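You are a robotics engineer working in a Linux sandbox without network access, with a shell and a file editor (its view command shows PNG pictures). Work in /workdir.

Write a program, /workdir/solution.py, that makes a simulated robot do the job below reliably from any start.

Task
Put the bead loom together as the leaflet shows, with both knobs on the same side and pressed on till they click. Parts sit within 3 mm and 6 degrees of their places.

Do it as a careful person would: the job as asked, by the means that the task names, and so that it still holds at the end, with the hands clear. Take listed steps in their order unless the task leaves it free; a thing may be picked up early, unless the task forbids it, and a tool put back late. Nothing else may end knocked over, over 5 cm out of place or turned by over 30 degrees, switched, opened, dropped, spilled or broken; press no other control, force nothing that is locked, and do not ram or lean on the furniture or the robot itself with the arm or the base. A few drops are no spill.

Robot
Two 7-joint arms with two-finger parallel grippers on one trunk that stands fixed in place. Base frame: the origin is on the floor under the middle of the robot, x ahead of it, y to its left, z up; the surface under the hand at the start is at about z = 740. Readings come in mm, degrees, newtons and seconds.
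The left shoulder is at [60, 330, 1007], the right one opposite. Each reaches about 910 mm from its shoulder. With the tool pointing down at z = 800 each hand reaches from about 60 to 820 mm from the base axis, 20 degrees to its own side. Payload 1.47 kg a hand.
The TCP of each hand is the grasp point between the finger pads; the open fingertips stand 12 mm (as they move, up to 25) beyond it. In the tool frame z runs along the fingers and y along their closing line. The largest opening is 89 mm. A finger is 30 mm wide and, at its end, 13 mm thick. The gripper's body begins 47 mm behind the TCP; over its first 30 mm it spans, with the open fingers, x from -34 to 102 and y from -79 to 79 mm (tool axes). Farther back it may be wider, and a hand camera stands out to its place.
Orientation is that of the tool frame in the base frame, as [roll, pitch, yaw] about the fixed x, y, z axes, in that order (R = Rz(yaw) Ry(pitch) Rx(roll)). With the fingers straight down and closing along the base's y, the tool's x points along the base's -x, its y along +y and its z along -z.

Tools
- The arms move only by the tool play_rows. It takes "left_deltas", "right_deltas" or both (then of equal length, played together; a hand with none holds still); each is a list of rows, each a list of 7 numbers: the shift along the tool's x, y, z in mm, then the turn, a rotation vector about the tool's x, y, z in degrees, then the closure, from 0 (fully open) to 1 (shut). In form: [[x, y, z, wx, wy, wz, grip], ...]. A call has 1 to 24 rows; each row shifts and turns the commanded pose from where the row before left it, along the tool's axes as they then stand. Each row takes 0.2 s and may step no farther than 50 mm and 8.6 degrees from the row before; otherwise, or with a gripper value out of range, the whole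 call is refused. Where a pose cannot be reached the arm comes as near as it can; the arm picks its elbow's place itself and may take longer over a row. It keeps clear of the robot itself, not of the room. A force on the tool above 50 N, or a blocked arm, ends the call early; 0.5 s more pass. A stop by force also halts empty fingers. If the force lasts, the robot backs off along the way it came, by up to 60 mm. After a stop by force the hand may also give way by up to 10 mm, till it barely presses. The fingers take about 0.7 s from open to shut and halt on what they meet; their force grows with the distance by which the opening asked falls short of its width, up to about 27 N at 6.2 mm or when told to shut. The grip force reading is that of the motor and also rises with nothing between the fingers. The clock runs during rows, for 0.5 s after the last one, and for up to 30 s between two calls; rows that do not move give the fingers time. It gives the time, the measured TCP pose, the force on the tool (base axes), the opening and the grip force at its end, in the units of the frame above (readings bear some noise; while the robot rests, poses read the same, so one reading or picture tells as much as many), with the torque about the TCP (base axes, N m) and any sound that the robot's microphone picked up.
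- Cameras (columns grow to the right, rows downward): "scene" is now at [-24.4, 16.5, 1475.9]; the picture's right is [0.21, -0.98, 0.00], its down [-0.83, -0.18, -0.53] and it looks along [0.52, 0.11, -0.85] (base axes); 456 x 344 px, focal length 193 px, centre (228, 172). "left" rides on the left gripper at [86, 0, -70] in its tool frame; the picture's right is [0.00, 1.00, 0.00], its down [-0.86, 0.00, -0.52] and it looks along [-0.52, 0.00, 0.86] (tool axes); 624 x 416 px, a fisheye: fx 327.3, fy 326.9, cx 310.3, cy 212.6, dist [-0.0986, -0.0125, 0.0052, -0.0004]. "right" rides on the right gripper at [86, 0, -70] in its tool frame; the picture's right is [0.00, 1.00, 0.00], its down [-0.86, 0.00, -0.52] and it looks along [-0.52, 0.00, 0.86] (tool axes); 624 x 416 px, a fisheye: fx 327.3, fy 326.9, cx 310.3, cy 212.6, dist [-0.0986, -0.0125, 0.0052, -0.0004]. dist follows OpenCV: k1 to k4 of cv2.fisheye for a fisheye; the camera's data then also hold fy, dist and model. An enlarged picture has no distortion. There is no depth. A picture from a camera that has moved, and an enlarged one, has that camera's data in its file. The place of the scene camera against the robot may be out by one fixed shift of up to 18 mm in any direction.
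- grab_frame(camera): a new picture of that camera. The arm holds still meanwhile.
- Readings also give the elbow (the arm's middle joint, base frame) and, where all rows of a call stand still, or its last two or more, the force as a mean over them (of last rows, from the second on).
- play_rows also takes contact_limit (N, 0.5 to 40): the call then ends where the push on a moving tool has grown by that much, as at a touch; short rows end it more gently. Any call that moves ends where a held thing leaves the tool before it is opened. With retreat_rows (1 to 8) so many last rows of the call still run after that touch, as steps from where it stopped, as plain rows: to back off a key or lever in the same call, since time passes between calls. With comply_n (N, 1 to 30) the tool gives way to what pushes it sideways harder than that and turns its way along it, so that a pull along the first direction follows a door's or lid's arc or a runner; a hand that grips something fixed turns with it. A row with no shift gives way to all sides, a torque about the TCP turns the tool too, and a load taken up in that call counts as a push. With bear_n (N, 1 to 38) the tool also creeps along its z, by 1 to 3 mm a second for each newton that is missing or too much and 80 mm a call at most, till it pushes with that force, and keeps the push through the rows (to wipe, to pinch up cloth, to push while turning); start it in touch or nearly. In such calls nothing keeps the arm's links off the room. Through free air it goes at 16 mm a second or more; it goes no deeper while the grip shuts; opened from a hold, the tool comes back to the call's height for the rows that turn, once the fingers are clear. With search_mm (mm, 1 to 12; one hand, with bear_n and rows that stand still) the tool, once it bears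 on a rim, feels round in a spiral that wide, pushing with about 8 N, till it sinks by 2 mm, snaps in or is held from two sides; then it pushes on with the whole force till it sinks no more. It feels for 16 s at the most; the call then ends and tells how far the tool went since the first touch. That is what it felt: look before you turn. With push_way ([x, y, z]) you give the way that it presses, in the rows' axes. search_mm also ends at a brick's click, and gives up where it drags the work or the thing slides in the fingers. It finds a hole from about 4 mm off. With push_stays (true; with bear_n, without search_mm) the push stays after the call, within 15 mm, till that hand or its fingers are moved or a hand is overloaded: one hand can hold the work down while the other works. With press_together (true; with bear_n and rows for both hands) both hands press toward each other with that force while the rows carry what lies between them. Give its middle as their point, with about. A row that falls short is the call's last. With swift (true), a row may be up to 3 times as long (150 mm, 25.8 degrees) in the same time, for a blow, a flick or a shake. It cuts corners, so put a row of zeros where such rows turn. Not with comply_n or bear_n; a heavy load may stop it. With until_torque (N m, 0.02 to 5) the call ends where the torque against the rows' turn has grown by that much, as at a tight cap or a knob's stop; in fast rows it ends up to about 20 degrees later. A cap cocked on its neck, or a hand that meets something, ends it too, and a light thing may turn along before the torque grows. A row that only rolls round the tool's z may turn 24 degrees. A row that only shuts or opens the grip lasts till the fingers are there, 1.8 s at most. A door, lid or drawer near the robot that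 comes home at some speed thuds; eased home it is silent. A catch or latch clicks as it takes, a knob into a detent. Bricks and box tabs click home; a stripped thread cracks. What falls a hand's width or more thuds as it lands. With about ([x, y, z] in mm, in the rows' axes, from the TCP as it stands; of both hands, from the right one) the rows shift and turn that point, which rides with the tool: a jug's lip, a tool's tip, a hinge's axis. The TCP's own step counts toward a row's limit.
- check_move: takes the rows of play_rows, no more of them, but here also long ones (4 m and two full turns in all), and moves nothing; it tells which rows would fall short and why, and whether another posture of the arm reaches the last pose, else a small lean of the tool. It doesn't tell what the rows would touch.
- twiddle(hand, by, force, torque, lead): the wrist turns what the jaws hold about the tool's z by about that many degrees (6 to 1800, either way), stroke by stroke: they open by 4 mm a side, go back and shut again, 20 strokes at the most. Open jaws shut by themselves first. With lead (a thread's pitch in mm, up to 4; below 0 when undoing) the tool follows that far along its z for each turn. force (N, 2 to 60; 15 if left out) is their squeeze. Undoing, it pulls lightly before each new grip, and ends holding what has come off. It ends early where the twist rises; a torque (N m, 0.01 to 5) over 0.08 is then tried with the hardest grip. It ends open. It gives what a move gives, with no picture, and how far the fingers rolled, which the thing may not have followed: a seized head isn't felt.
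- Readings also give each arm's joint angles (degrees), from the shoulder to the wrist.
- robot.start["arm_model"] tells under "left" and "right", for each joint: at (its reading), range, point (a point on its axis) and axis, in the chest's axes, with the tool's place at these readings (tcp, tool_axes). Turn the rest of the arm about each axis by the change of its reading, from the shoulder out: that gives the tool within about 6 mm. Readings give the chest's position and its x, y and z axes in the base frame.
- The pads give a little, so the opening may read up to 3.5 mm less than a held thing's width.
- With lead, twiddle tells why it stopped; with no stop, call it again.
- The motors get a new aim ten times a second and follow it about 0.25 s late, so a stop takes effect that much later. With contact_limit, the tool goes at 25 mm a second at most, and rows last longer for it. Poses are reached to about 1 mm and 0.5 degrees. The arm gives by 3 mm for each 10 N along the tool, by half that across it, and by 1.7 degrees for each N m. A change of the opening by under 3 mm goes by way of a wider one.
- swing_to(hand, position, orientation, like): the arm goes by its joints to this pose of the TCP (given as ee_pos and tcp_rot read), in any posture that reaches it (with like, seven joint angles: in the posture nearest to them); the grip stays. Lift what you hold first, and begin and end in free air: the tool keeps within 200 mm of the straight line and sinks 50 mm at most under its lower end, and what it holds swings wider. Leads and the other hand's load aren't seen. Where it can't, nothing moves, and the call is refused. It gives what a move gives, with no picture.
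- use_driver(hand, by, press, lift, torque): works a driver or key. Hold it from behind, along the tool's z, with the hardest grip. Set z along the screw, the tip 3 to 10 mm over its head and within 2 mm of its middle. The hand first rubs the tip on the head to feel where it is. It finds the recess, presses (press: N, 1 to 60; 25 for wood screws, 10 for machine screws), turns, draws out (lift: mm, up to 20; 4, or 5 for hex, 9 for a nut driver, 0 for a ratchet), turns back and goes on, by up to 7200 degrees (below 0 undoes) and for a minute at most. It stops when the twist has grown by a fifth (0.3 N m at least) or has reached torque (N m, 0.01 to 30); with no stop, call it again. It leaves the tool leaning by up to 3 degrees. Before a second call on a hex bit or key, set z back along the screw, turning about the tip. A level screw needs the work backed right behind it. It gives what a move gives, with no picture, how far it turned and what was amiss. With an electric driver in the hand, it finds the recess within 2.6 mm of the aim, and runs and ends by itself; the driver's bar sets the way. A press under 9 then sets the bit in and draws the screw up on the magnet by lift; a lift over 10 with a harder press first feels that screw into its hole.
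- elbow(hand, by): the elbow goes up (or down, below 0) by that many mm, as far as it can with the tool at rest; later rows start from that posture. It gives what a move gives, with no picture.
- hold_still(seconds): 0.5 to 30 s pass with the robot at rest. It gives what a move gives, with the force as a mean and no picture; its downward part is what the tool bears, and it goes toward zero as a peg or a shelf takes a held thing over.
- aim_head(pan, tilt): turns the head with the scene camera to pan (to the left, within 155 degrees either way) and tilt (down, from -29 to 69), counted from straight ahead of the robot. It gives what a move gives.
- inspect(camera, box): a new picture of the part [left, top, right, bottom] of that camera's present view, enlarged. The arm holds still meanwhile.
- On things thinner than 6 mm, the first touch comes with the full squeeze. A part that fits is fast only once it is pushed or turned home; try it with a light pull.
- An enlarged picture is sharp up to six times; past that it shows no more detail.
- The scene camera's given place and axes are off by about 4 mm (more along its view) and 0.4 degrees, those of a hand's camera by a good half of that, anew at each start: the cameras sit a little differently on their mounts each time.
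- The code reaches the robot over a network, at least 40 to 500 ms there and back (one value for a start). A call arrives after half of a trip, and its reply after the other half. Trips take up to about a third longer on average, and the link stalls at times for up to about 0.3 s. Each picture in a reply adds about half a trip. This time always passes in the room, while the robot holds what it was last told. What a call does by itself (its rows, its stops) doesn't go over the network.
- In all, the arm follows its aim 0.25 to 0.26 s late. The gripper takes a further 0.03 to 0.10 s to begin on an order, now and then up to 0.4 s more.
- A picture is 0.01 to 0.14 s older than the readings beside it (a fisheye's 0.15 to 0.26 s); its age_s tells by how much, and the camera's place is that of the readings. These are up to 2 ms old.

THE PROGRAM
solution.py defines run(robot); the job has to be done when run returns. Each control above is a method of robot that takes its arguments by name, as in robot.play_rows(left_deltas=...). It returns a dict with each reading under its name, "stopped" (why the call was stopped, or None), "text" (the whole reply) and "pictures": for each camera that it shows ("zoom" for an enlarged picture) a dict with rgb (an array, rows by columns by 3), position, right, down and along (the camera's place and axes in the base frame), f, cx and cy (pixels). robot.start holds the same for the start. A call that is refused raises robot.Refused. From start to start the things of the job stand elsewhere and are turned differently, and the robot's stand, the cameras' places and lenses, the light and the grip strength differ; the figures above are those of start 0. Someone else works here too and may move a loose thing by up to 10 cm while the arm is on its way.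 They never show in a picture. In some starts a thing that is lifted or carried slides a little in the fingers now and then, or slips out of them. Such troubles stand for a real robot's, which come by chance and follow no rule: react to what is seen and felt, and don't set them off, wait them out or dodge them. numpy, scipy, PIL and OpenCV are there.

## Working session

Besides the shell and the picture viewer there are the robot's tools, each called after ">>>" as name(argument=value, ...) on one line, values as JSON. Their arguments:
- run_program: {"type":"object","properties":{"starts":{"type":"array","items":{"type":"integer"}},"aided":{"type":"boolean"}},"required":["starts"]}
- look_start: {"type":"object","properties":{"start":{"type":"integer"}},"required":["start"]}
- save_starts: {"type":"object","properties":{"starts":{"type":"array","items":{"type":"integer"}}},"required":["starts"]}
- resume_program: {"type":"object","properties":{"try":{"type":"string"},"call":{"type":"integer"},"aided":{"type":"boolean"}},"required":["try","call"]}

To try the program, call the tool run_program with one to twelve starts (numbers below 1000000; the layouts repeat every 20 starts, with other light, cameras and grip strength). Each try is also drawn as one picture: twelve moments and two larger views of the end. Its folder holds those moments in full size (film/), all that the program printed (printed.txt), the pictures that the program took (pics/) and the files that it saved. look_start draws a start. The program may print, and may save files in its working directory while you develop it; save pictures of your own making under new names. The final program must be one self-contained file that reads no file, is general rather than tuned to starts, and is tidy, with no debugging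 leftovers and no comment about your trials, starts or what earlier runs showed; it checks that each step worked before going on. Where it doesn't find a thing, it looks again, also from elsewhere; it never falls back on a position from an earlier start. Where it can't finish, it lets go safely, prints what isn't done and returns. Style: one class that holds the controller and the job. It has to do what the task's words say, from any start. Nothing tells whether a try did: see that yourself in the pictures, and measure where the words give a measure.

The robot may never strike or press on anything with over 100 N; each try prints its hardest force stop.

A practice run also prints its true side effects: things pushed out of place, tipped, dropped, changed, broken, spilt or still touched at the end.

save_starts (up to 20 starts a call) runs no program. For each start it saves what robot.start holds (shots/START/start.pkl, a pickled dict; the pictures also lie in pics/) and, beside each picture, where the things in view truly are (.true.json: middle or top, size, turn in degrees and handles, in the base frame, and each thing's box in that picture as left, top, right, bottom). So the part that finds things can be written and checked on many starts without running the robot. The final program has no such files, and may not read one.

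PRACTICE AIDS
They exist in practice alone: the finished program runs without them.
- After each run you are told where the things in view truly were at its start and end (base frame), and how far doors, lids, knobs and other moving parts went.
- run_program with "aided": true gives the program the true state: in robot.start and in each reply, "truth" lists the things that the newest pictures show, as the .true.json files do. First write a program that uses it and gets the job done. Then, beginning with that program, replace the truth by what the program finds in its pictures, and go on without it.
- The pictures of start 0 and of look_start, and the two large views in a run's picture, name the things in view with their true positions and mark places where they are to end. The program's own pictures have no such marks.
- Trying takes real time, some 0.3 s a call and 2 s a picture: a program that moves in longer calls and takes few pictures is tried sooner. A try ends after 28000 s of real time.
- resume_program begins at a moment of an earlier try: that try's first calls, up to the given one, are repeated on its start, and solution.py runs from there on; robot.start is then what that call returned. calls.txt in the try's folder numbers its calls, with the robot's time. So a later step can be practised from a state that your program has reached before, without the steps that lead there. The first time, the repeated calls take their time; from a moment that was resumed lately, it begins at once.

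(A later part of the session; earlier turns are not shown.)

>>> run_program(starts=[0,2,4,7,16,19], aided=true)

```text
start 0: the program ran to its end; ended at 114 s after 61 calls; force stops 0; side effects: none; picture: runs/013_start0/film.png
truly, at the start (base frame, mm): loom board middle [376.0, 11.0, 747.0], turned -113.0 degrees; loom side middle [565.0, 76.0, 778.0], turned -93.0 degrees; warp roller middle [479.0, -200.0, 761.0], turned -93.0 degrees; warp comb middle [537.0, 277.0, 755.0], turned 25.0 degrees; loom side middle [625.0, 73.0, 778.0], turned -93.0 degrees; warp roller middle [476.0, -260.0, 761.0], turned -93.0 degrees; warp comb middle [551.0, 388.0, 755.0], turned -135.0 degrees; sealed bead pot middle [377.0, 364.0, 757.0], turned 39.0 degrees; roller knob middle [514.0, -44.0, 749.0], turned 174.0 degrees; roller knob middle [611.0, -210.0, 749.0], turned 148.0 degrees; roller cradle middle [483.0, -229.0, 751.0], turned -93.0 degrees; side rest middle [595.0, 75.0, 752.0], turned -93.0 degrees
truly, at the end (base frame, mm): loom board middle [376.0, 11.0, 747.0], turned -113.0 degrees; loom side middle [571.0, 93.0, 783.0], turned -91.0 degrees; warp roller middle [479.0, -200.0, 761.0], turned -93.0 degrees; warp comb middle [537.0, 277.0, 755.0], turned 25.0 degrees; loom side middle [624.0, 94.0, 786.0], turned -93.0 degrees; warp roller middle [476.0, -260.0, 761.0], turned -93.0 degrees; warp comb middle [551.0, 387.0, 755.0], turned -135.0 degrees; sealed bead pot middle [377.0, 364.0, 757.0], turned 39.0 degrees; roller knob middle [514.0, -44.0, 749.0], turned 174.0 degrees; roller knob middle [611.0, -210.0, 749.0], turned 148.0 degrees; side rest middle [597.0, 102.0, 752.0], turned -91.0 degrees; loom leaflet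 middle [788.0, 132.0, 873.0], turned -90.0 degrees; roller cradle middle [483.0, -229.0, 751.0], turned -93.0 degrees
sealed bead pot w 47.6 f 26.5 | [0, 1, 0] 0 0.0 | [1, 1, 0] 0 0.0 | [0, 0, 0] 0 0.0 | [0, 0, 0] 0 0.0 | [1, 0, 0] 0 0.0 
warp comb w 11.9 f 27.7 | [0, 1, 0] 0 0.0 | [0, 1, -1] 0 0.0 | [0, 0, -1] 0 0.0 | [0, 1, 0] 0 0.0 | [0, 0, 0] 0 0.0 
warp comb w 11.7 f 27.2 | [-1, 0, -4] 2 0.0 | [-1, 0, -4] 2 0.0 | [-1, -1, -4] 2 0.0 | [-1, 0, -4] 2 0.0 | [-1, -1, -5] 2 0.0 
  MOVED in descent roller knob [514. -44. 749.] [514.0, -44.0, 749.0] stopped in row 16 (right hand): the force on the tool changed by as much as was asked; the commanded pose now lies on the row's line, as far along as the tool got [508.6 -43.9 809.8]
refused it found no way there; nothing moved
  MOVED before loom side [565.  76. 778.] [562.0, 87.0, 778.0] 5.0
loom side w 12.3 f 26.7 | [0, -3, -33] 1 0.0 | [-1, -3, -32] 1 0.0 | [-1, -3, -32] 1 0.0 | [0, -3, -33] 1 0.0 | [-1, 2, -4] 15 0.0

start 2: the program ran to its end; ended at 140 s after 73 calls; force stops 0; side effects: none; picture: runs/013_start2/film.png
truly, at the start (base frame, mm): loom board middle [367.0, 3.0, 747.0], turned -100.0 degrees; loom side middle [524.0, 18.0, 778.0], turned -84.0 degrees; warp roller middle [532.0, -237.0, 761.0], turned -88.0 degrees; warp comb middle [462.0, 240.0, 755.0], turned 0.0 degrees; loom side middle [583.0, 24.0, 778.0], turned -84.0 degrees; warp roller middle [535.0, -297.0, 761.0], turned -88.0 degrees; warp comb middle [521.0, 259.0, 755.0], turned -3.0 degrees; sealed bead pot middle [502.0, 381.0, 757.0], turned 7.0 degrees; roller knob middle [427.0, -188.0, 749.0], turned 52.0 degrees; roller knob middle [319.0, -215.0, 749.0], turned 125.0 degrees; roller cradle middle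 [539.0, -266.0, 751.0], turned -88.0 degrees; side rest middle [553.0, 21.0, 752.0], turned -84.0 degrees; loom leaflet middle [733.0, 92.0, 873.0], turned -91.0 degrees
truly, at the end (base frame, mm): loom board middle [367.0, 3.0, 747.0], turned -100.0 degrees; loom side middle [524.0, 18.0, 778.0], turned -84.0 degrees; warp roller middle [532.0, -237.0, 761.0], turned -88.0 degrees; warp comb middle [462.0, 240.0, 755.0], turned 0.0 degrees; loom side middle [583.0, 24.0, 778.0], turned -84.0 degrees; warp roller middle [535.0, -297.0, 761.0], turned -88.0 degrees; warp comb middle [521.0, 259.0, 755.0], turned -3.0 degrees; sealed bead pot middle [502.0, 381.0, 757.0], turned 7.0 degrees; roller knob middle [428.0, -187.0, 749.0], turned 52.0 degrees; roller knob middle [319.0, -215.0, 749.0], turned 125.0 degrees; side rest middle [554.0, 21.0, 752.0], turned -84.0 degrees; loom leaflet middle [733.0, 92.0, 873.0], turned -91.0 degrees; roller cradle middle [539.0, -266.0, 751.0], turned -88.0 degrees
sealed bead pot w 47.5 f 28.1 | [0, 0, 0] 0 0.0 | [0, -1, 0] 0 0.0 | [0, 0, 0] 0 0.0 | [1, -1, 0] 0 0.0 | [1, 0, 0] 0 0.0 
warp comb w 12.0 f 28.0 | [0, 0, -1] 0 0.0 | [1, 0, 0] 0 0.0 | [0, 0, -1] 0 0.0 | [0, 0, 0] 0 0.0 | [0, 0, -1] 0 0.0 
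warp comb w 12.1 f 27.5 | [-1, 0, -1] 0 0.0 | [0, -1, 0] 0 0.0 | [0, 0, 0] 0 0.0 | [0, 0, 0] 0 0.0 | [0, 0, -1] 0 0.0 
roller knob w 31.3 f 27.4 | [0, -1, 0] 0 0.0 | [0, 0, 0] 0 0.0 | [1, 0, 0] 0 0.0 | [0, 0, 0] 0 0.0 | [0, 0, 0] 0 0.0 
  MOVED in descent roller knob [ 319. -215.  749.] [319.0, -215.0, 749.0] stopped in row 22 (right hand): the force on the tool changed by as much as was asked; the commanded pose now lies on the row's line, as far along as the tool got [ 310.8 -214.6  777.7]
loom side w 12.0 f 27.9 | [0, 0, -1] 0 0.0 | [0, 0, 0] 0 0.0 | [1, 0, 0] 0 0.0 | [1, 0, 0] 0 0.0 | [0, 0, 0] 0 0.0

start 4: the program ran to its end; ended at 148 s after 81 calls; force stops 0; side effects: none; picture: runs/013_start4/film.png
truly, at the start (base frame, mm): loom board middle [301.0, -201.0, 747.0], turned -82.0 degrees; loom side middle [443.0, -51.0, 778.0], turned -87.0 degrees; warp roller middle [528.0, -314.0, 761.0], turned -118.0 degrees; warp comb middle [299.0, 261.0, 755.0], turned 74.0 degrees; loom side middle [503.0, -48.0, 778.0], turned -87.0 degrees; warp roller middle [500.0, -367.0, 761.0], turned -118.0 degrees; warp comb middle [251.0, 135.0, 755.0], turned -18.0 degrees; sealed bead pot middle [327.0, 34.0, 757.0], turned 92.0 degrees; roller knob middle [365.0, -502.0, 749.0], turned 76.0 degrees; roller knob middle [249.0, -474.0, 749.0], turned 79.0 degrees; side rest middle [473.0, -50.0, 752.0], turned -87.0 degrees; loom leaflet middle [737.0, -43.0, 873.0], turned -81.0 degrees; roller cradle middle [519.0, -342.0, 751.0], turned -118.0 degrees
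truly, at the end (base frame, mm): loom board middle [301.0, -201.0, 747.0], turned -82.0 degrees; loom side middle [443.0, -51.0, 778.0], turned -87.0 degrees; warp roller middle [528.0, -314.0, 761.0], turned -118.0 degrees; warp comb middle [299.0, 261.0, 755.0], turned 74.0 degrees; loom side middle [503.0, -48.0, 778.0], turned -87.0 degrees; warp roller middle [500.0, -367.0, 761.0], turned -118.0 degrees; warp comb middle [252.0, 135.0, 755.0], turned -18.0 degrees; sealed bead pot middle [327.0, 35.0, 757.0], turned 92.0 degrees; roller knob middle [365.0, -502.0, 749.0], turned 76.0 degrees; roller knob middle [249.0, -474.0, 749.0], turned 79.0 degrees; side rest middle [473.0, -50.0, 752.0], turned -87.0 degrees; roller cradle middle [519.0, -342.0, 751.0], turned -118.0 degrees; loom leaflet middle [737.0, -43.0, 873.0], turned -81.0 degrees
sealed bead pot w 48.0 f 27.7 | [0, 0, 0] 0 0.0 | [0, 0, 0] 0 0.0 | [0, 0, 0] 0 0.0 | [-1, 0, 0] 0 0.0 | [0, 0, 0] 0 0.0 
warp comb w 11.9 f 28.0 | [0, 0, 0] 0 0.0 | [-1, 0, 0] 0 0.0 | [0, 0, 0] 0 0.0 | [0, 0, 0] 0 0.0 | [0, 0, 0] 0 0.0 
warp comb w 11.9 f 28.3 | [0, 0, 0] 0 0.0 | [0, 0, 0] 0 0.0 | [0, 0, 0] 0 0.0 | [0, 0, 0] 0 0.0 | [0, 0, -1] 0 0.0 
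roller knob w 31.0 f 28.0 | [0, -1, 0] 0 0.0 | [0, 0, 0] 0 0.0 | [0, 0, 0] 0 0.0 | [1, 0, 0] 0 0.0 | [0, 0, 0] 0 0.0 
roller knob w 30.9 f 27.7 | [0, 0, 0] 0 0.0 | [0, 0, 0] 0 0.0 | [0, 0, 0] 0 0.0 | [0, 0, 0] 0 0.0 | [0, -1, 0] 0 0.0 
loom side w 12.3 f 28.3 | [0, 0, 0] 0 0.0 | [0, 0, 0] 0 0.0 | [0, 1, 0] 0 0.0 | [0, 0, -1] 0 0.0 | [0, 0, 0] 0 0.0

start 7: the program ran to its end; ended at 126 s after 65 calls; force stops 0; side effects: none; picture: runs/013_start7/film.png
truly, at the start (base frame, mm): loom board middle [271.0, -20.0, 747.0], turned -88.0 degrees; loom side middle [436.0, -102.0, 778.0], turned -92.0 degrees; warp roller middle [388.0, -319.0, 761.0], turned -88.0 degrees; warp comb middle [347.0, 227.0, 755.0], turned -29.0 degrees; loom side middle [496.0, -104.0, 778.0], turned -92.0 degrees; warp roller middle [389.0, -379.0, 761.0], turned -88.0 degrees; warp comb middle [338.0, 360.0, 755.0], turned 134.0 degrees; sealed bead pot middle [435.0, 178.0, 757.0], turned -96.0 degrees; roller knob middle [367.0, -230.0, 749.0], turned 28.0 degrees; roller knob middle [379.0, -152.0, 749.0], turned 75.0 degrees; loom leaflet middle [713.0, 23.0, 873.0], turned -101.0 degrees; side rest middle [466.0, -103.0, 752.0], turned -92.0 degrees; roller cradle middle [394.0, -348.0, 751.0], turned -88.0 degrees
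truly, at the end (base frame, mm): loom board middle [271.0, -20.0, 747.0], turned -88.0 degrees; loom side middle [441.0, -105.0, 778.0], turned -91.0 degrees; warp roller middle [388.0, -319.0, 761.0], turned -88.0 degrees; warp comb middle [348.0, 226.0, 755.0], turned -29.0 degrees; loom side middle [501.0, -108.0, 778.0], turned -90.0 degrees; warp roller middle [389.0, -379.0, 761.0], turned -88.0 degrees; warp comb middle [337.0, 360.0, 755.0], turned 134.0 degrees; sealed bead pot middle [436.0, 179.0, 757.0], turned -96.0 degrees; roller knob middle [367.0, -230.0, 749.0], turned 28.0 degrees; roller knob middle [379.0, -152.0, 749.0], turned 75.0 degrees; side rest middle [472.0, -105.0, 752.0], turned -91.0 degrees; roller cradle middle [394.0, -348.0, 751.0], turned -88.0 degrees; loom leaflet middle [713.0, 23.0, 873.0], turned -101.0 degrees
sealed bead pot w 47.8 f 27.9 | [0, 0, 0] 0 0.0 | [0, 0, 1] 0 0.0 | [0, 0, 0] 0 0.0 | [0, 0, 1] 0 0.0 | [0, 0, 0] 0 0.0 
warp comb w 12.0 f 27.2 | [0, 0, 0] 0 0.0 | [0, -1, 0] 0 0.0 | [0, -1, 0] 0 0.0 | [0, 0, 0] 0 0.0 | [1, 0, 0] 0 0.0 
warp comb w 11.9 f 28.0 | [0, 0, 0] 0 0.0 | [0, 0, -1] 0 0.0 | [0, 0, 0] 0 0.0 | [1, 0, -1] 0 0.0 | [1, 0, 0] 0 0.0 
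  MOVED in descent roller knob [ 367. -230.  749.] [367.0, -230.0, 749.0] stopped in row 17 (right hand): the force on the tool changed by as much as was asked; the commanded pose now lies on the row's line, as far along as the tool got [ 360.5 -230.5  804.9]
  MOVED in descent roller knob [ 379. -152.  749.] [379.0, -152.0, 749.0] stopped in row 20 (right hand): the force on the tool changed by as much as was asked; the commanded pose now lies on the row's line, as far along as the tool got [ 373.1 -151.9  789.7]
  MOVED before loom side [ 436. -102.  778.] [441.0, -105.0, 778.0] 1.0
loom side w 12.0 f 27.8 | [0, 0, -1] 0 0.0 | [0, 1, 0] 0 0.0 | [0, 0, 0] 0 0.0 | [0, 0, -1] 0 0.0 | [0, 1, 0] 0 0.0

start 16: the program ran to its end; ended at 142 s after 74 calls; force stops 0; side effects: none; picture: runs/013_start16/film.png
truly, at the start (base frame, mm): loom board middle [314.0, -27.0, 747.0], turned -100.0 degrees; loom side middle [467.0, 47.0, 778.0], turned -78.0 degrees; warp roller middle [458.0, -217.0, 761.0], turned -85.0 degrees; warp comb middle [418.0, 371.0, 755.0], turned 135.0 degrees; loom side middle [526.0, 60.0, 778.0], turned -78.0 degrees; warp roller middle [463.0, -277.0, 761.0], turned -85.0 degrees; warp comb middle [356.0, 233.0, 755.0], turned 76.0 degrees; sealed bead pot middle [610.0, 157.0, 757.0], turned 38.0 degrees; roller knob middle [351.0, -243.0, 749.0], turned 139.0 degrees; roller knob middle [443.0, -369.0, 749.0], turned -140.0 degrees; roller cradle middle [466.0, -246.0, 751.0], turned -85.0 degrees; side rest middle [497.0, 53.0, 752.0], turned -78.0 degrees; loom leaflet middle [766.0, -108.0, 873.0], turned -89.0 degrees
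truly, at the end (base frame, mm): loom board middle [314.0, -27.0, 747.0], turned -100.0 degrees; loom side middle [466.0, 46.0, 778.0], turned -78.0 degrees; warp roller middle [458.0, -217.0, 761.0], turned -85.0 degrees; warp comb middle [417.0, 370.0, 755.0], turned 136.0 degrees; loom side middle [525.0, 60.0, 778.0], turned -78.0 degrees; warp roller middle [463.0, -277.0, 761.0], turned -85.0 degrees; warp comb middle [357.0, 233.0, 755.0], turned 76.0 degrees; sealed bead pot middle [610.0, 157.0, 757.0], turned 38.0 degrees; roller knob middle [264.0, -184.0, 756.0], turned -172.0 degrees; roller knob middle [444.0, -370.0, 749.0], turned -140.0 degrees; side rest middle [496.0, 53.0, 752.0], turned -78.0 degrees; roller cradle middle [466.0, -246.0, 751.0], turned -85.0 degrees; loom leaflet middle [766.0, -108.0, 873.0], turned -89.0 degrees
sealed bead pot w 47.5 f 27.9 | [0, 0, 0] 0 0.0 | [0, 0, 0] 0 0.0 | [-1, 0, 0] 0 0.0 | [0, 0, 0] 0 0.0 | [0, 0, 0] 0 0.0 
warp comb w 11.9 f 27.7 | [0, -1, -96] 0 1.0 LOST None [417.  370.8 866.7] {'name': 'warp comb', 'centre': [417.0, 370.0, 755.0], 'size': [12.0, 96.0, 29.0], 'yaw': 136.0, 'tilt': 0, 'foot_top_z': [740.0, 770.0]}
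warp comb w 12.1 f 27.8 | [0, 0, 0] 0 0.0 | [0, 0, -1] 0 0.0 | [0, 0, 0] 0 0.0 | [0, 0, 0] 0 0.0 | [0, -1, 0] 0 0.0 
roller knob w 31.2 f 27.6 | [0, 0, 0] 0 0.0 | [0, 0, 0] 0 0.0 | [0, 0, 0] 0 0.0 | [-48, 53, -88] 82 -142.0 LOST None [ 346.  -242.8  865.9] {'name': 'roller knob', 'centre': [305.0, -190.0, 756.0], 'size': [32.0, 32.0, 18.0], 'yaw': -3.0, 'tilt': 83, 'foot_top_z': [733.0, 780.0]}
roller knob w 31.5 f 28.4 | [0, -1, 0] 0 0.0 | [0, 0, 0] 0 0.0 | [1, -1, 0] 0 0.0 | [0, 0, 0] 0 0.0 | [0, 0, 0] 0 0.0 
loom side w 11.9 f 27.9 | [0, 0, 0] 0 0.0 | [0, 0, -1] 0 0.0 | [-1, 0, 0] 0 0.0 | [0, 0, -1] 0 0.0 | [0, 0, 0] 0 0.0

start 19: the program ran to its end; ended at 117 s after 65 calls; force stops 0; side effects: none; picture: runs/013_start19/film.png
truly, at the start (base frame, mm): loom board middle [319.0, 27.0, 747.0], turned -95.0 degrees; loom side middle [461.0, 38.0, 778.0], turned -110.0 degrees; warp roller middle [397.0, -280.0, 761.0], turned -79.0 degrees; warp comb middle [328.0, 358.0, 755.0], turned -16.0 degrees; loom side middle [518.0, 18.0, 778.0], turned -110.0 degrees; warp roller middle [408.0, -339.0, 761.0], turned -79.0 degrees; warp comb middle [246.0, 249.0, 755.0], turned 18.0 degrees; sealed bead pot middle [426.0, 223.0, 757.0], turned 116.0 degrees; roller knob middle [454.0, -150.0, 749.0], turned 124.0 degrees; roller knob middle [346.0, -200.0, 749.0], turned -68.0 degrees; roller cradle middle [408.0, -308.0, 751.0], turned -79.0 degrees; side rest middle [490.0, 28.0, 752.0], turned -110.0 degrees; loom leaflet middle [715.0, 76.0, 873.0], turned -85.0 degrees
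truly, at the end (base frame, mm): loom board middle [322.0, 27.0, 747.0], turned -95.0 degrees; loom side middle [463.0, 44.0, 778.0], turned -106.0 degrees; warp roller middle [397.0, -280.0, 761.0], turned -79.0 degrees; warp comb middle [328.0, 358.0, 755.0], turned -16.0 degrees; loom side middle [521.0, 29.0, 778.0], turned -106.0 degrees; warp roller middle [408.0, -339.0, 761.0], turned -79.0 degrees; warp comb middle [246.0, 141.0, 755.0], turned 18.0 degrees; sealed bead pot middle [448.0, 156.0, 757.0], turned 116.0 degrees; roller knob middle [454.0, -150.0, 749.0], turned 124.0 degrees; roller knob middle [347.0, -200.0, 749.0], turned -68.0 degrees; side rest middle [492.0, 36.0, 752.0], turned -106.0 degrees; loom leaflet middle [715.0, 76.0, 873.0], turned -85.0 degrees; roller cradle middle [408.0, -308.0, 751.0], turned -79.0 degrees
  MOVED in descent sealed bead pot [426. 223. 757.] [448.0, 156.0, 757.0] stopped in row 20 (left hand): the force on the tool changed by as much as was asked; the commanded pose now lies on the row's line, as far along as the tool got [426.5 222.9 792.6]
warp comb w 12.1 f 27.8 | [0, 0, -1] 0 0.0 | [1, 0, -1] 0 0.0 | [0, 0, 0] 0 0.0 | [1, 0, 0] 0 0.0 | [1, 0, 0] 0 0.0 
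warp comb w 12.0 f 27.5 | [-1, 0, 0] 0 0.0 | [-1, 0, 0] 0 0.0 | [0, 0, 0] 0 0.0 | [0, 0, 0] 0 0.0 | [-1, 0, 0] 0 0.0 
  MOVED in descent roller knob [ 454. -150.  749.] [454.0, -150.0, 749.0] stopped in row 22 (right hand): the force on the tool changed by as much as was asked; the commanded pose now lies on the row's line, as far along as the tool got [ 447.3 -150.5  773.2]
roller knob w 31.7 f 28.0 | [0, 1, 0] 0 0.0 | [0, 0, 0] 0 0.0 | [0, 0, 0] 0 0.0 | [0, 1, -1] 0 0.0 | [0, 1, 0] 0 0.0 
  MOVED before loom side [461.  38. 778.] [463.0, 43.0, 778.0] 4.0
loom side w 12.0 f 27.6 | [0, 1, -1] 0 0.0 | [0, 1, 0] 0 0.0 | [0, 1, 0] 0 0.0 | [0, 1, 0] 0 0.0 | [1, 0, 0] 0 0.0
```

```bash
cd /workdir; ls; ls dev src runs; cat src/a_head.py; cat dev/base.py
```

```text
dev
pics
runs
shots
solution.py
src
start0
truth_all.txt
dev:
base.py
e1.py
e2.py
e3.py
e4.py
e5.py
e6.py
e7.py
e8.py
e9.py
fit2.py
fitboard.py
geom0.py
mont.py
off.py
rect.py

runs:
002_start1
003_start17
004_start0
005_start0
006_start0
007_start0
008_start0
009_start0
010_start0
011_start1
012_start1
013_start0
013_start16
013_start19
013_start2
013_start4
013_start7

src:
a_head.py
"""Puts the bead loom together in the leaflet's order: pot, sides, rollers, knobs, combs.

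Poses are 4 x 4 matrices in the base frame, in mm and degrees. Each part is found by its
colour and measured by fitting the edges of its known shape to the hand cameras' pictures.
"""
from itertools import product
from types import SimpleNamespace

import cv2
import numpy as np
from scipy.spatial.transform import Rotation


def shift(x=0.0, y=0.0, z=0.0):
    pose = np.eye(4)
    pose[:3, 3] = x, y, z
    return pose


def turn(x=0.0, y=0.0, z=0.0):
    """The turn by a rotation vector in degrees."""
    pose = np.eye(4)
    pose[:3, :3] = cv2.Rodrigues(np.radians([x, y, z]))[0]
    return pose


def motion(step):
    return shift(*step[:3]) @ turn(*step[3:])


def step_of(pose):
    return np.r_[pose[:3, 3], Rotation.from_matrix(pose[:3, :3]).as_rotvec(degrees=True)]


def inv(pose):
    return np.linalg.inv(pose)


def moved(pose, points):
    return points @ pose[:3, :3].T + pose[:3, 3]


def norm(vectors):
    return np.linalg.norm(vectors, axis=-1)


def unit(vectors):
    return vectors / np.maximum(norm(vectors), 1e-9)[..., None]


def wrap(angle):
    return (angle + 180.0) % 360.0 - 180.0


def bearing(vector):
    return np.degrees(np.arctan2(vector[1], vector[0]))


def rectangle(x0, x1, y0, y1):
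    return [(x0, y0), (x1, y0), (x1, y1), (x0, y1)]


def circle(radius, count=48):
    angles = np.arange(count) * 2 * np.pi / count
    return radius * np.c_[np.cos(angles), np.sin(angles)]


def mirrored(half):
    return half + [(-x, y) for x, y in reversed(half)]


def solid(outline, span=None, frame=np.eye(4), holes=(), seen=True):
    """An anticlockwise outline, drawn out along z over span, or without span spun round its second axis."""
    loops = [np.array(outline, float)] + [np.array(hole, float)[::-1] for hole in holes]
    filled = loops if span else [np.vstack([loops[0], loops[0][::-1] * (-1, 1)])]
    corner = filled[0].min(0) - 20
    cell = max(0.25, np.ptp(filled[0], axis=0).max() / 700)
    mask = np.zeros(np.ceil((filled[0].max(0) + 20 - corner) / cell).astype(int)[::-1], np.uint8)
    cv2.fillPoly(mask, [np.round((loop - corner) / cell * 16).astype(np.int32) for loop in filled], 1, shift=4)
    field = (cv2.distanceTransform(1 - mask, cv2.DIST_L2, 5) - cv2.distanceTransform(mask, cv2.DIST_L2, 5)) * cell
    return SimpleNamespace(loops=loops, span=span, frame=frame, back=inv(frame), corner=corner, cell=cell,
                           field=field, seen=seen)


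def block(x0, x1, y0, y1, z0, z1, seen=True):
    return solid(rectangle(x0, x1, y0, y1), (z0, z1), seen=seen)


def solid_distance(body, points):
    local = moved(body.back, points)
    flat = local[:, :2] if body.span else np.c_[np.hypot(local[:, 0], local[:, 1]), local[:, 2]]
    index = (flat - body.corner) / body.cell
    inside = np.clip(index, 0, np.array(body.field.shape[::-1]) - 1)
    column, row = np.round(inside).astype(int).T
    across = body.field[row, column] + norm(index - inside) * body.cell
    if not body.span:
        return across
    along = np.maximum(body.span[0] - local[:, 2], local[:, 2] - body.span[1])
    return np.hypot(np.maximum(across, 0), np.maximum(along, 0)) + np.minimum(np.maximum(across, along), 0)


def solid_edges(body, spacing):
    """Samples of the outward edges: point, tangent and the normals of the two faces that meet there."""
    samples = []

    def line(start, end, first, second):
        length = norm(np.subtract(end, start))
        count = max(1, round(length / spacing))
        for share in (np.arange(count) + 0.75) / (count + 0.5):
            samples.append([start + share * (end - start), (end - start) / length, first, second])

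    up = np.array([0.0, 0.0, 1.0])
    for number, loop in enumerate(body.loops):
        ways = unit(np.roll(loop, -1, 0) - loop)
        outs = np.c_[ways[:, 1], -ways[:, 0]]
        for here, there, way, out, before in zip(loop, np.roll(loop, -1, 0), ways, outs, np.roll(outs, 1, 0)):
            convex = before @ way < -1e-6
            if body.span:
                low, high = body.span
                line(np.r_[here, high], np.r_[there, high], np.r_[out, 0], up)
                if number == 0:
                    line(np.r_[here, low], np.r_[there, low], np.r_[out, 0], -up)
                if convex:
                    line(np.r_[here, low], np.r_[here, high], np.r_[out, 0], np.r_[before, 0])
            elif here[0] > 0:
                rays = np.c_[circle(1.0), np.zeros(48)]
                for ray, last, following in zip(rays, np.roll(rays, 1, 0), np.roll(rays, -1, 0)):
                    start = here[0] * ray + here[1] * up
                    if convex:
                        samples.append([start, np.cross(up, ray), out[0] * ray + out[1] * up,
                                        before[0] * ray + before[1] * up])
                    if out[0] > 0.5:
                        line(start, there[0] * ray + there[1] * up, out[0] * unit(ray + last) + out[1] * up,
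                             out[0] * unit(ray + following) + out[1] * up)
    samples = np.array(samples) @ body.frame[:3, :3].T
    samples[:, 0] += body.frame[:3, 3]
    return samples


def shape(bodies, colour=None, spacing=2.0, axis=None):
    """A thing's form, made of solids; axis is the one round which it is symmetric."""
    edges = np.vstack([solid_edges(body, spacing) for body in bodies if body.seen])
    return SimpleNamespace(bodies=bodies, colour=colour, edges=edges, axis=axis,
                           low=edges[:, 0].min(0), high=edges[:, 0].max(0))


def distance(form, pose, points, within=15.0):
    """Signed distances of points from a form; those clearly beyond `within` read as that."""
    local = moved(inv(pose), points)
    near = np.flatnonzero(((local > form.low - within - 6) & (local < form.high + within + 6)).all(1))
    result = np.full(len(points), within)
    for body in form.bodies if len(near) else ():
        result[near] = np.minimum(result[near], solid_distance(body, local[near]))
    return result


import numpy as np, cv2, pickle
from scipy.spatial.transform import Rotation as Rot

def rotm(rpy): return Rot.from_euler('xyz', rpy, degrees=True).as_matrix()
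def rpy(R): return Rot.from_matrix(R).as_euler('xyz', degrees=True).tolist()
def Rz(a): return Rot.from_euler('z', a, degrees=True).as_matrix()
def Ry(a): return Rot.from_euler('y', a, degrees=True).as_matrix()
def Rx(a): return Rot.from_euler('x', a, degrees=True).as_matrix()
DOWN=np.diag([-1.,1,-1])
CAM=np.array([86.,0,-70]); CAMZ=np.array([-0.518,0,0.855])
class B:
    def __init__(s, robot):
        s.r=robot; s.last=robot.start; s.grip={'left':0.,'right':0.}; s.truth={}
        s.note(robot.start); s.cmd={h:s.pose(h) for h in ('left','right')}; s.log=[]
    def note(s,r):
        if 'left_ee_pos' in r: s.last=r
        return r
    def pose(s,h): return np.array(s.last[h+'_ee_pos']), rotm(s.last[h+'_tcp_rot'])
    def rows(s,h,p,R,g=None,step=40,turn=8):
        p0,R0=s.cmd[h]
        if g is None: g=s.grip[h]
        rv=Rot.from_matrix(R0.T@R).as_rotvec(degrees=True)
        n=int(max(1,np.ceil(np.linalg.norm(p-p0)/step),np.ceil(np.linalg.norm(rv)/turn)))
        out=[];Rc=R0
        for i in range(n):
            out.append(list(map(float,Rc.T@((p-p0)/n)))+list(map(float,rv/n))+[float(g)])
            Rc=Rc@Rot.from_rotvec(rv/n,degrees=True).as_matrix()
        return out
    def show(s,h,tag,r=None):
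        r=r or s.last
        q,Q=s.pose(h); p,R=s.cmd[h]
        print(h,tag,np.round(q,1),'err',np.round(q-p,1),np.round(Rot.from_matrix(R.T@Q).as_rotvec(degrees=True),2),'F',r[h+'_wrist_force'],'w',r[h+'_grip_width'],r[h+'_finger_force'],'t',r['clock'],'q',np.round(r[h+'_joint angles']).astype(int).tolist(), r['stopped'] or '')
    def go(s,h,p,R,g=None,step=40,turn=8,still=2,**kw):
        p=np.array(p,float)
        if g is not None: s.grip[h]=g
        rows=s.rows(h,p,R,g,step,turn)+[[0,0,0,0,0,0,s.grip[h]]]*still
        s.cmd[h]=(p,R)
        while rows:
            r=s.note(s.r.play_rows(**{h+'_deltas':rows[:24]},**kw)); rows=rows[24:]
            if r['stopped']: break
        s.show(h,'go',r)
        if r['stopped']: s.cmd[h]=s.pose(h)
        return r
    def swing(s,h,p,R,like=None):
        kw={} if like is None else {'like':list(map(float,like))}
        r=s.note(s.r.swing_to(hand=h,position=list(map(float,p)),orientation=rpy(R),**kw))
        s.cmd[h]=(np.array(p,float),R); s.show(h,'swing',r); return r
    def setgrip(s,h,g):
        s.grip[h]=g
        r=s.note(s.r.play_rows(**{h+'_deltas':[[0,0,0,0,0,0,g]]})); s.show(h,'grip %.2f'%g,r); return r
    def hold(s,h,t=1):
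        r=s.note(s.r.hold_still(seconds=t)); s.show(h,'hold',r); return r
    def campose(s,target,dist,R):
        return np.array(target,float)-R@(CAMZ*dist+CAM)
    def zoom(s,h,half=156,c=(312,208),tag=''):
        r=s.r.inspect(camera=h,box=[int(c[0]-half),int(c[1]-half),int(c[0]+half),int(c[1]+half)])
        s.log.append(dict(tag=tag,hand=h,pic=r['pictures']['zoom'],state={k:v for k,v in s.last.items() if k not in('pictures','truth','text')},truth=r.get('truth')))
        return r
    def save(s): pickle.dump(s.log,open('log.pkl','wb'))
```

```bash
cd /workdir; cat dev/geom0.py; cat dev/off.py; cat dev/fitboard.py; head -60 truth_all.txt
```

```text
STAND=turn(x=90)
def forms(**k):
    g=dict(px=75,py=38,pl=18.1,pw=6.6,rr=25,bl=140,bw=54); g.update(k)
    F={}
    F['board']=shape([solid(rectangle(-g['bl'],g['bl'],-g['bw'],g['bw']),(0,14),holes=[circle(g['rr'])]+[rectangle(x*g['px']-g['pl'],x*g['px']+g['pl'],y*g['py']-g['pw'],y*g['py']+g['pw']) for x in(-1,1) for y in (-1,1)])],'wood',3.0)
    F['side']=shape([solid(mirrored([(57.5,0),(57.5,-8.3),(58.7,-9.5),(91.3,-9.5),(92.5,-8.3),(92.5,0),(136,0),(136,49),(127.3,49),(125.2,46),(125.2,31.8),(113.8,31.8),(113.8,46),(104,64),(98.2,64),(96.7,62.5),(96.7,52),(83.6,52),(83.6,62.5),(82.1,64),(74,64),(56,20)]),(-6,6),STAND)],'yellow')
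    F['comb']=shape([solid(mirrored([(31.5,0),(31.5,8),(48,8),(48,24)]),(-6,6),STAND),block(-29,29,-3,3,24,29,seen=False)],'blue')
    F['roller']=shape([solid([(0,-46.5),(4,-46.5),(5,-45),(5,-31.5),(10.2,-31.5),(11,-30.7),(11,30.7),(10.2,31.5),(5,31.5),(5,56),(3.6,58.5),(0,58.5)],None,turn(y=90))],'wood',axis=0)
    F['knob']=shape([solid([(0,0),(13.3,0),(16,2.7),(16,16),(14.2,18),(0,18)])],'red',axis=2)
    F['pot']=shape([solid([(0,0),(22.5,0),(24,1.5),(24,33),(23,34),(0,34)])],'green',axis=2)
    return F
import pickle,sys,time
exec(open('/workdir/src/a_head.py').read()); exec(open('/workdir/dev/geom0.py').read())
def campose(p):
    T=np.eye(4); M=np.array([p['right'],p['down'],p['along']]).T; u,_,v=np.linalg.svd(M); T[:3,:3]=u@v; T[:3,3]=p['position']; return T
def project(p,T,P):
    L=moved(inv(T),P); return L[:,:2]/L[:,2:]*p['f']+(p['cx']-.5,p['cy']-.5),L[:,2]
def visible(form,pose,T,others=()):
    E=form.edges@pose[:3,:3].T; E[:,0]+=pose[:3,3]
    v=unit(T[:3,3]-E[:,0]); a=(E[:,2]*v).sum(1); b=(E[:,3]*v).sum(1)
    sil=a*b<0; cre=(a>0.15)&(b>0.15)&((E[:,2]*E[:,3]).sum(1)<0.8)
    i=np.flatnonzero(sil|cre)
    ts=np.geomspace(1.5,150,30)
    pts=(E[i,0]+0.7*unit(E[i,2]+E[i,3]))[:,None]+ts[None,:,None]*v[i,None]
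    ok=distance(form,pose,pts.reshape(-1,3)).reshape(len(i),-1).min(1)>-0.1
    for f,po in others: ok&=distance(f,po,pts.reshape(-1,3)).reshape(len(i),-1).min(1)>1
    return i[ok],sil[i[ok]],E[i[ok]]
def search(p,T,E,L):
    uv,d=project(p,T,E[:,0]); t=unit(project(p,T,E[:,0]+0.5*E[:,1])[0]-uv); n=np.c_[t[:,1],-t[:,0]]
    o=project(p,T,E[:,0]+0.5*(E[:,2]+E[:,3]))[0]-uv; n*=np.sign((n*o).sum(1)+1e-9)[:,None]
    s=np.linspace(-L,L,41)
    q=uv[:,None,None]+s[None,:,None,None]*n[:,None,None]+np.array([-1,0,1])[None,None,:,None]*t[:,None,None]
    q=q.reshape(len(uv),-1,2).astype(np.float32)
    im=cv2.GaussianBlur(p['rgb'].astype(np.float32),(0,0),0.7)
    c=cv2.remap(im,q[...,0],q[...,1],cv2.INTER_CUBIC,borderMode=cv2.BORDER_REPLICATE).reshape(len(uv),41,3,3).mean(2)
    g=norm(np.gradient(c,s,axis=1)); k=np.clip((g*np.exp(-0.5*(s/L*1.5)**2)*((g>=np.roll(g,1,1))&(g>=np.roll(g,-1,1)))).argmax(1),1,39); r=np.arange(len(k))
    off=s[k]+np.clip(0.5*(g[r,k-1]-g[r,k+1])/np.minimum(g[r,k-1]-2*g[r,k]+g[r,k+1],-1e-6),-1,1)*(s[1]-s[0])
    inb=(uv>3).all(1)&(uv<np.array(p['rgb'].shape[1::-1])-4).all(1)&(d>5)
    return uv+off[:,None]*n,n,(g[r,k]>6)&inb,d,off
def draw(p,T,E,tg,ok,s=2):
    im=cv2.resize(p['rgb'][...,::-1].copy(),None,fx=s,fy=s,interpolation=cv2.INTER_CUBIC)
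    uv,_=project(p,T,E[:,0])
    for a,b,o in zip(uv,tg,ok):
        if abs(a).max()>2000: continue
        cv2.circle(im,tuple(np.round((a+.5)*s*16-8).astype(int)),16,(255,0,255),-1,cv2.LINE_AA,4)
        if o: cv2.circle(im,tuple(np.round((b+.5)*s*16-8).astype(int)),12,(0,255,0),-1,cv2.LINE_AA,4)
    return im
exec(open('/workdir/dev/off.py').read())
from scipy.optimize import least_squares
t=time.time();F=forms();print(time.time()-t,{k:len(f.edges) for k,f in F.items()})
L=pickle.load(open('runs/006_start0/log.pkl','rb'))
P=[l['pic'] for l in L if l['tag']=='board']
x=np.zeros(12); B0=shift(376,11,740)@turn(z=-113)
for Lpx in (8,6,4,3,2):
    obs=[]
    for p in P:
        T=campose(p)@motion(x[6:]); pose=B0@motion(x[:6])
        i,sil,E=visible(F['board'],pose,T); tg,n,ok,d,off=search(p,T,E,Lpx)
        ok&=(F['board'].edges[i,0,2]>13.9)
        obs.append((p,i[ok],tg[ok],n[ok],d[ok]))
    def res(x): return np.concatenate([((project(p,campose(p)@motion(x[6:]),moved(B0@motion(x[:6]),F['board'].edges[i,0]))[0]-tg)*n).sum(1) for p,i,tg,n,d in obs])
    s=least_squares(res,x,loss='cauchy',f_scale=Lpx/4); x=s.x
    print(np.round(x,2),np.median(abs(s.fun)),len(s.fun))
r=s.fun*np.concatenate([d/p['f'] for p,i,tg,n,d in obs]); I=np.concatenate([o[1] for o in obs]); E=F['board'].edges[I]
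key={}
for e,rr in zip(E,r):
    p=e[0]
    k='recess' if norm(p[:2])<28 else (round(p[0],1),'x',int(e[2,0])) if abs(e[2,0])>.9 else (round(p[1],1),'y',int(e[2,1]))
    key.setdefault(k,[]).append(-rr)
for k,v in key.items(): print(k,len(v),round(np.median(v),2),round(np.std(v),2))
p=P[1];T=campose(p)@motion(x[6:]); i,sil,E=visible(F['board'],B0@motion(x[:6]),T); tg,n,ok,d,off=search(p,T,E,2)
cv2.imwrite('pics/z.png',draw(p,T,E,tg,ok))
--- 0
   loom board [376.0, 11.0, 747.0] [280.0, 108.0, 14.0] -113.0 0 [740.0, 754.0] 
   loom side [565.0, 76.0, 778.0] [272.0, 12.0, 74.0] -93.0 0 [741.0, 814.0] 
   loom side [625.0, 73.0, 778.0] [272.0, 12.0, 74.0] -93.0 0 [741.0, 814.0] 
   roller cradle [483.0, -229.0, 751.0] [100.0, 94.0, 23.0] -93.0 0 [740.0, 763.0] 
   roller knob [514.0, -44.0, 749.0] [32.0, 32.0, 18.0] 174.0 0 [740.0, 758.0] 
   roller knob [611.0, -210.0, 749.0] [32.0, 32.0, 18.0] 148.0 0 [740.0, 758.0] 
   sealed bead pot [377.0, 364.0, 757.0] [48.0, 48.0, 34.0] 39.0 0 [740.0, 774.0] 
   side rest [595.0, 75.0, 752.0] [108.0, 100.0, 24.0] -93.0 0 [740.0, 764.0] 
   warp comb [537.0, 277.0, 755.0] [12.0, 96.0, 29.0] 25.0 0 [740.0, 769.0] 
   warp comb [551.0, 388.0, 755.0] [12.0, 96.0, 29.0] -135.0 0 [740.0, 769.0] 
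   warp roller [476.0, -260.0, 761.0] [22.0, 22.0, 105.0] -93.0 90 [748.0, 774.0] 
   warp roller [479.0, -200.0, 761.0] [22.0, 22.0, 105.0] -93.0 90 [748.0, 774.0] 
--- 1
   loom board [467.0, -75.0, 747.0] [280.0, 108.0, 14.0] -87.0 0 [740.0, 754.0] 
   loom side [571.0, -59.0, 778.0] [272.0, 12.0, 74.0] -90.0 0 [741.0, 814.0] 
   loom side [631.0, -59.0, 778.0] [272.0, 12.0, 74.0] -90.0 0 [741.0, 814.0] 
   roller cradle [534.0, -313.0, 751.0] [100.0, 94.0, 23.0] -95.0 0 [740.0, 763.0] 
   roller knob [364.0, 9.0, 749.0] [32.0, 32.0, 18.0] -145.0 0 [740.0, 758.0] 
   roller knob [506.0, -467.0, 749.0] [32.0, 32.0, 18.0] -36.0 0 [740.0, 758.0] 
   sealed bead pot [423.0, 282.0, 757.0] [48.0, 48.0, 34.0] 8.0 0 [740.0, 774.0] 
   side rest [601.0, -59.0, 752.0] [108.0, 100.0, 24.0] -90.0 0 [740.0, 764.0] 
   warp comb [462.0, 153.0, 755.0] [12.0, 96.0, 29.0] -69.0 0 [740.0, 769.0] 
   warp comb [639.0, 215.0, 755.0] [12.0, 96.0, 29.0] 121.0 0 [740.0, 769.0] 
   warp roller [526.0, -344.0, 761.0] [22.0, 22.0, 105.0] -95.0 90 [748.0, 774.0] 
   warp roller [531.0, -284.0, 761.0] [22.0, 22.0, 105.0] -95.0 90 [748.0, 774.0] 
--- 2
   loom board [367.0, 3.0, 747.0] [280.0, 108.0, 14.0] -100.0 0 [740.0, 754.0] 
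   loom leaflet [733.0, 92.0, 873.0] [420.0, 193.0, 265.0] -91.0 0 [740.0, 1005.0] 
   loom side [524.0, 18.0, 778.0] [272.0, 12.0, 74.0] -84.0 0 [741.0, 814.0] 
   loom side [583.0, 24.0, 778.0] [272.0, 12.0, 74.0] -84.0 0 [741.0, 814.0] 
   roller cradle [539.0, -266.0, 751.0] [100.0, 94.0, 23.0] -88.0 0 [740.0, 763.0] 
   roller knob [319.0, -215.0, 749.0] [32.0, 32.0, 18.0] 125.0 0 [740.0, 758.0] 
   roller knob [427.0, -188.0, 749.0] [32.0, 32.0, 18.0] 52.0 0 [740.0, 758.0] 
   sealed bead pot [502.0, 381.0, 757.0] [48.0, 48.0, 34.0] 7.0 0 [740.0, 774.0] 
   side rest [553.0, 21.0, 752.0] [108.0, 100.0, 24.0] -84.0 0 [740.0, 764.0] 
   warp comb [462.0, 240.0, 755.0] [12.0, 96.0, 29.0] 0.0 0 [740.0, 769.0] 
   warp comb [521.0, 259.0, 755.0] [12.0, 96.0, 29.0] -3.0 0 [740.0, 769.0] 
   warp roller [532.0, -237.0, 761.0] [22.0, 22.0, 105.0] -88.0 90 [748.0, 774.0] 
   warp roller [535.0, -297.0, 761.0] [22.0, 22.0, 105.0] -88.0 90 [748.0, 774.0] 
--- 3
   loom board [430.0, 103.0, 747.0] [280.0, 108.0, 14.0] -82.0 0 [740.0, 754.0] 
   loom side [544.0, 4.0, 778.0] [272.0, 12.0, 74.0] -91.0 0 [741.0, 814.0] 
   loom side [604.0, 3.0, 778.0] [272.0, 12.0, 74.0] -91.0 0 [741.0, 814.0] 
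   roller cradle [537.0, -204.0, 751.0] [100.0, 94.0, 23.0] -92.0 0 [740.0, 763.0] 
   roller knob [398.0, -285.0, 749.0] [32.0, 32.0, 18.0] -102.0 0 [740.0, 758.0] 
   roller knob [537.0, -289.0, 749.0] [32.0, 32.0, 18.0] 86.0 0 [740.0, 758.0] 
   sealed bead pot [609.0, 428.0, 757.0] [48.0, 48.0, 34.0] 149.0 0 [740.0, 774.0] 
   side rest [574.0, 3.0, 752.0] [108.0, 100.0, 24.0] -91.0 0 [740.0, 764.0] 
   warp comb [552.0, 242.0, 755.0] [12.0, 96.0, 29.0] -148.0 0 [740.0, 769.0] 
   warp comb [747.0, 250.0, 755.0] [12.0, 96.0, 29.0] 77.0 0 [740.0, 769.0] 
   warp roller [531.0, -235.0, 761.0] [22.0, 22.0, 105.0] -92.0 90 [748.0, 774.0] 
   warp roller [533.0, -175.0, 761.0] [22.0, 22.0, 105.0] -92.0 90 [748.0, 774.0] 
--- 4
   loom board [301.0, -201.0, 747.0] [280.0, 108.0, 14.0] -82.0 0 [740.0, 754.0] 
   loom leaflet [737.0, -43.0, 873.0] [420.0, 193.0, 265.0] -81.0 0 [740.0, 1005.0] 
   loom side [443.0, -51.0, 778.0] [272.0, 12.0, 74.0] -87.0 0 [741.0, 814.0] 
   loom side [503.0, -48.0, 778.0] [272.0, 12.0, 74.0] -87.0 0 [741.0, 814.0] 
   roller cradle [519.0, -342.0, 751.0] [100.0, 94.0, 23.0] -118.0 0 [740.0, 763.0] 
   roller knob [249.0, -474.0, 749.0] [32.0, 32.0, 18.0] 79.0 0 [740.0, 758.0] 
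```

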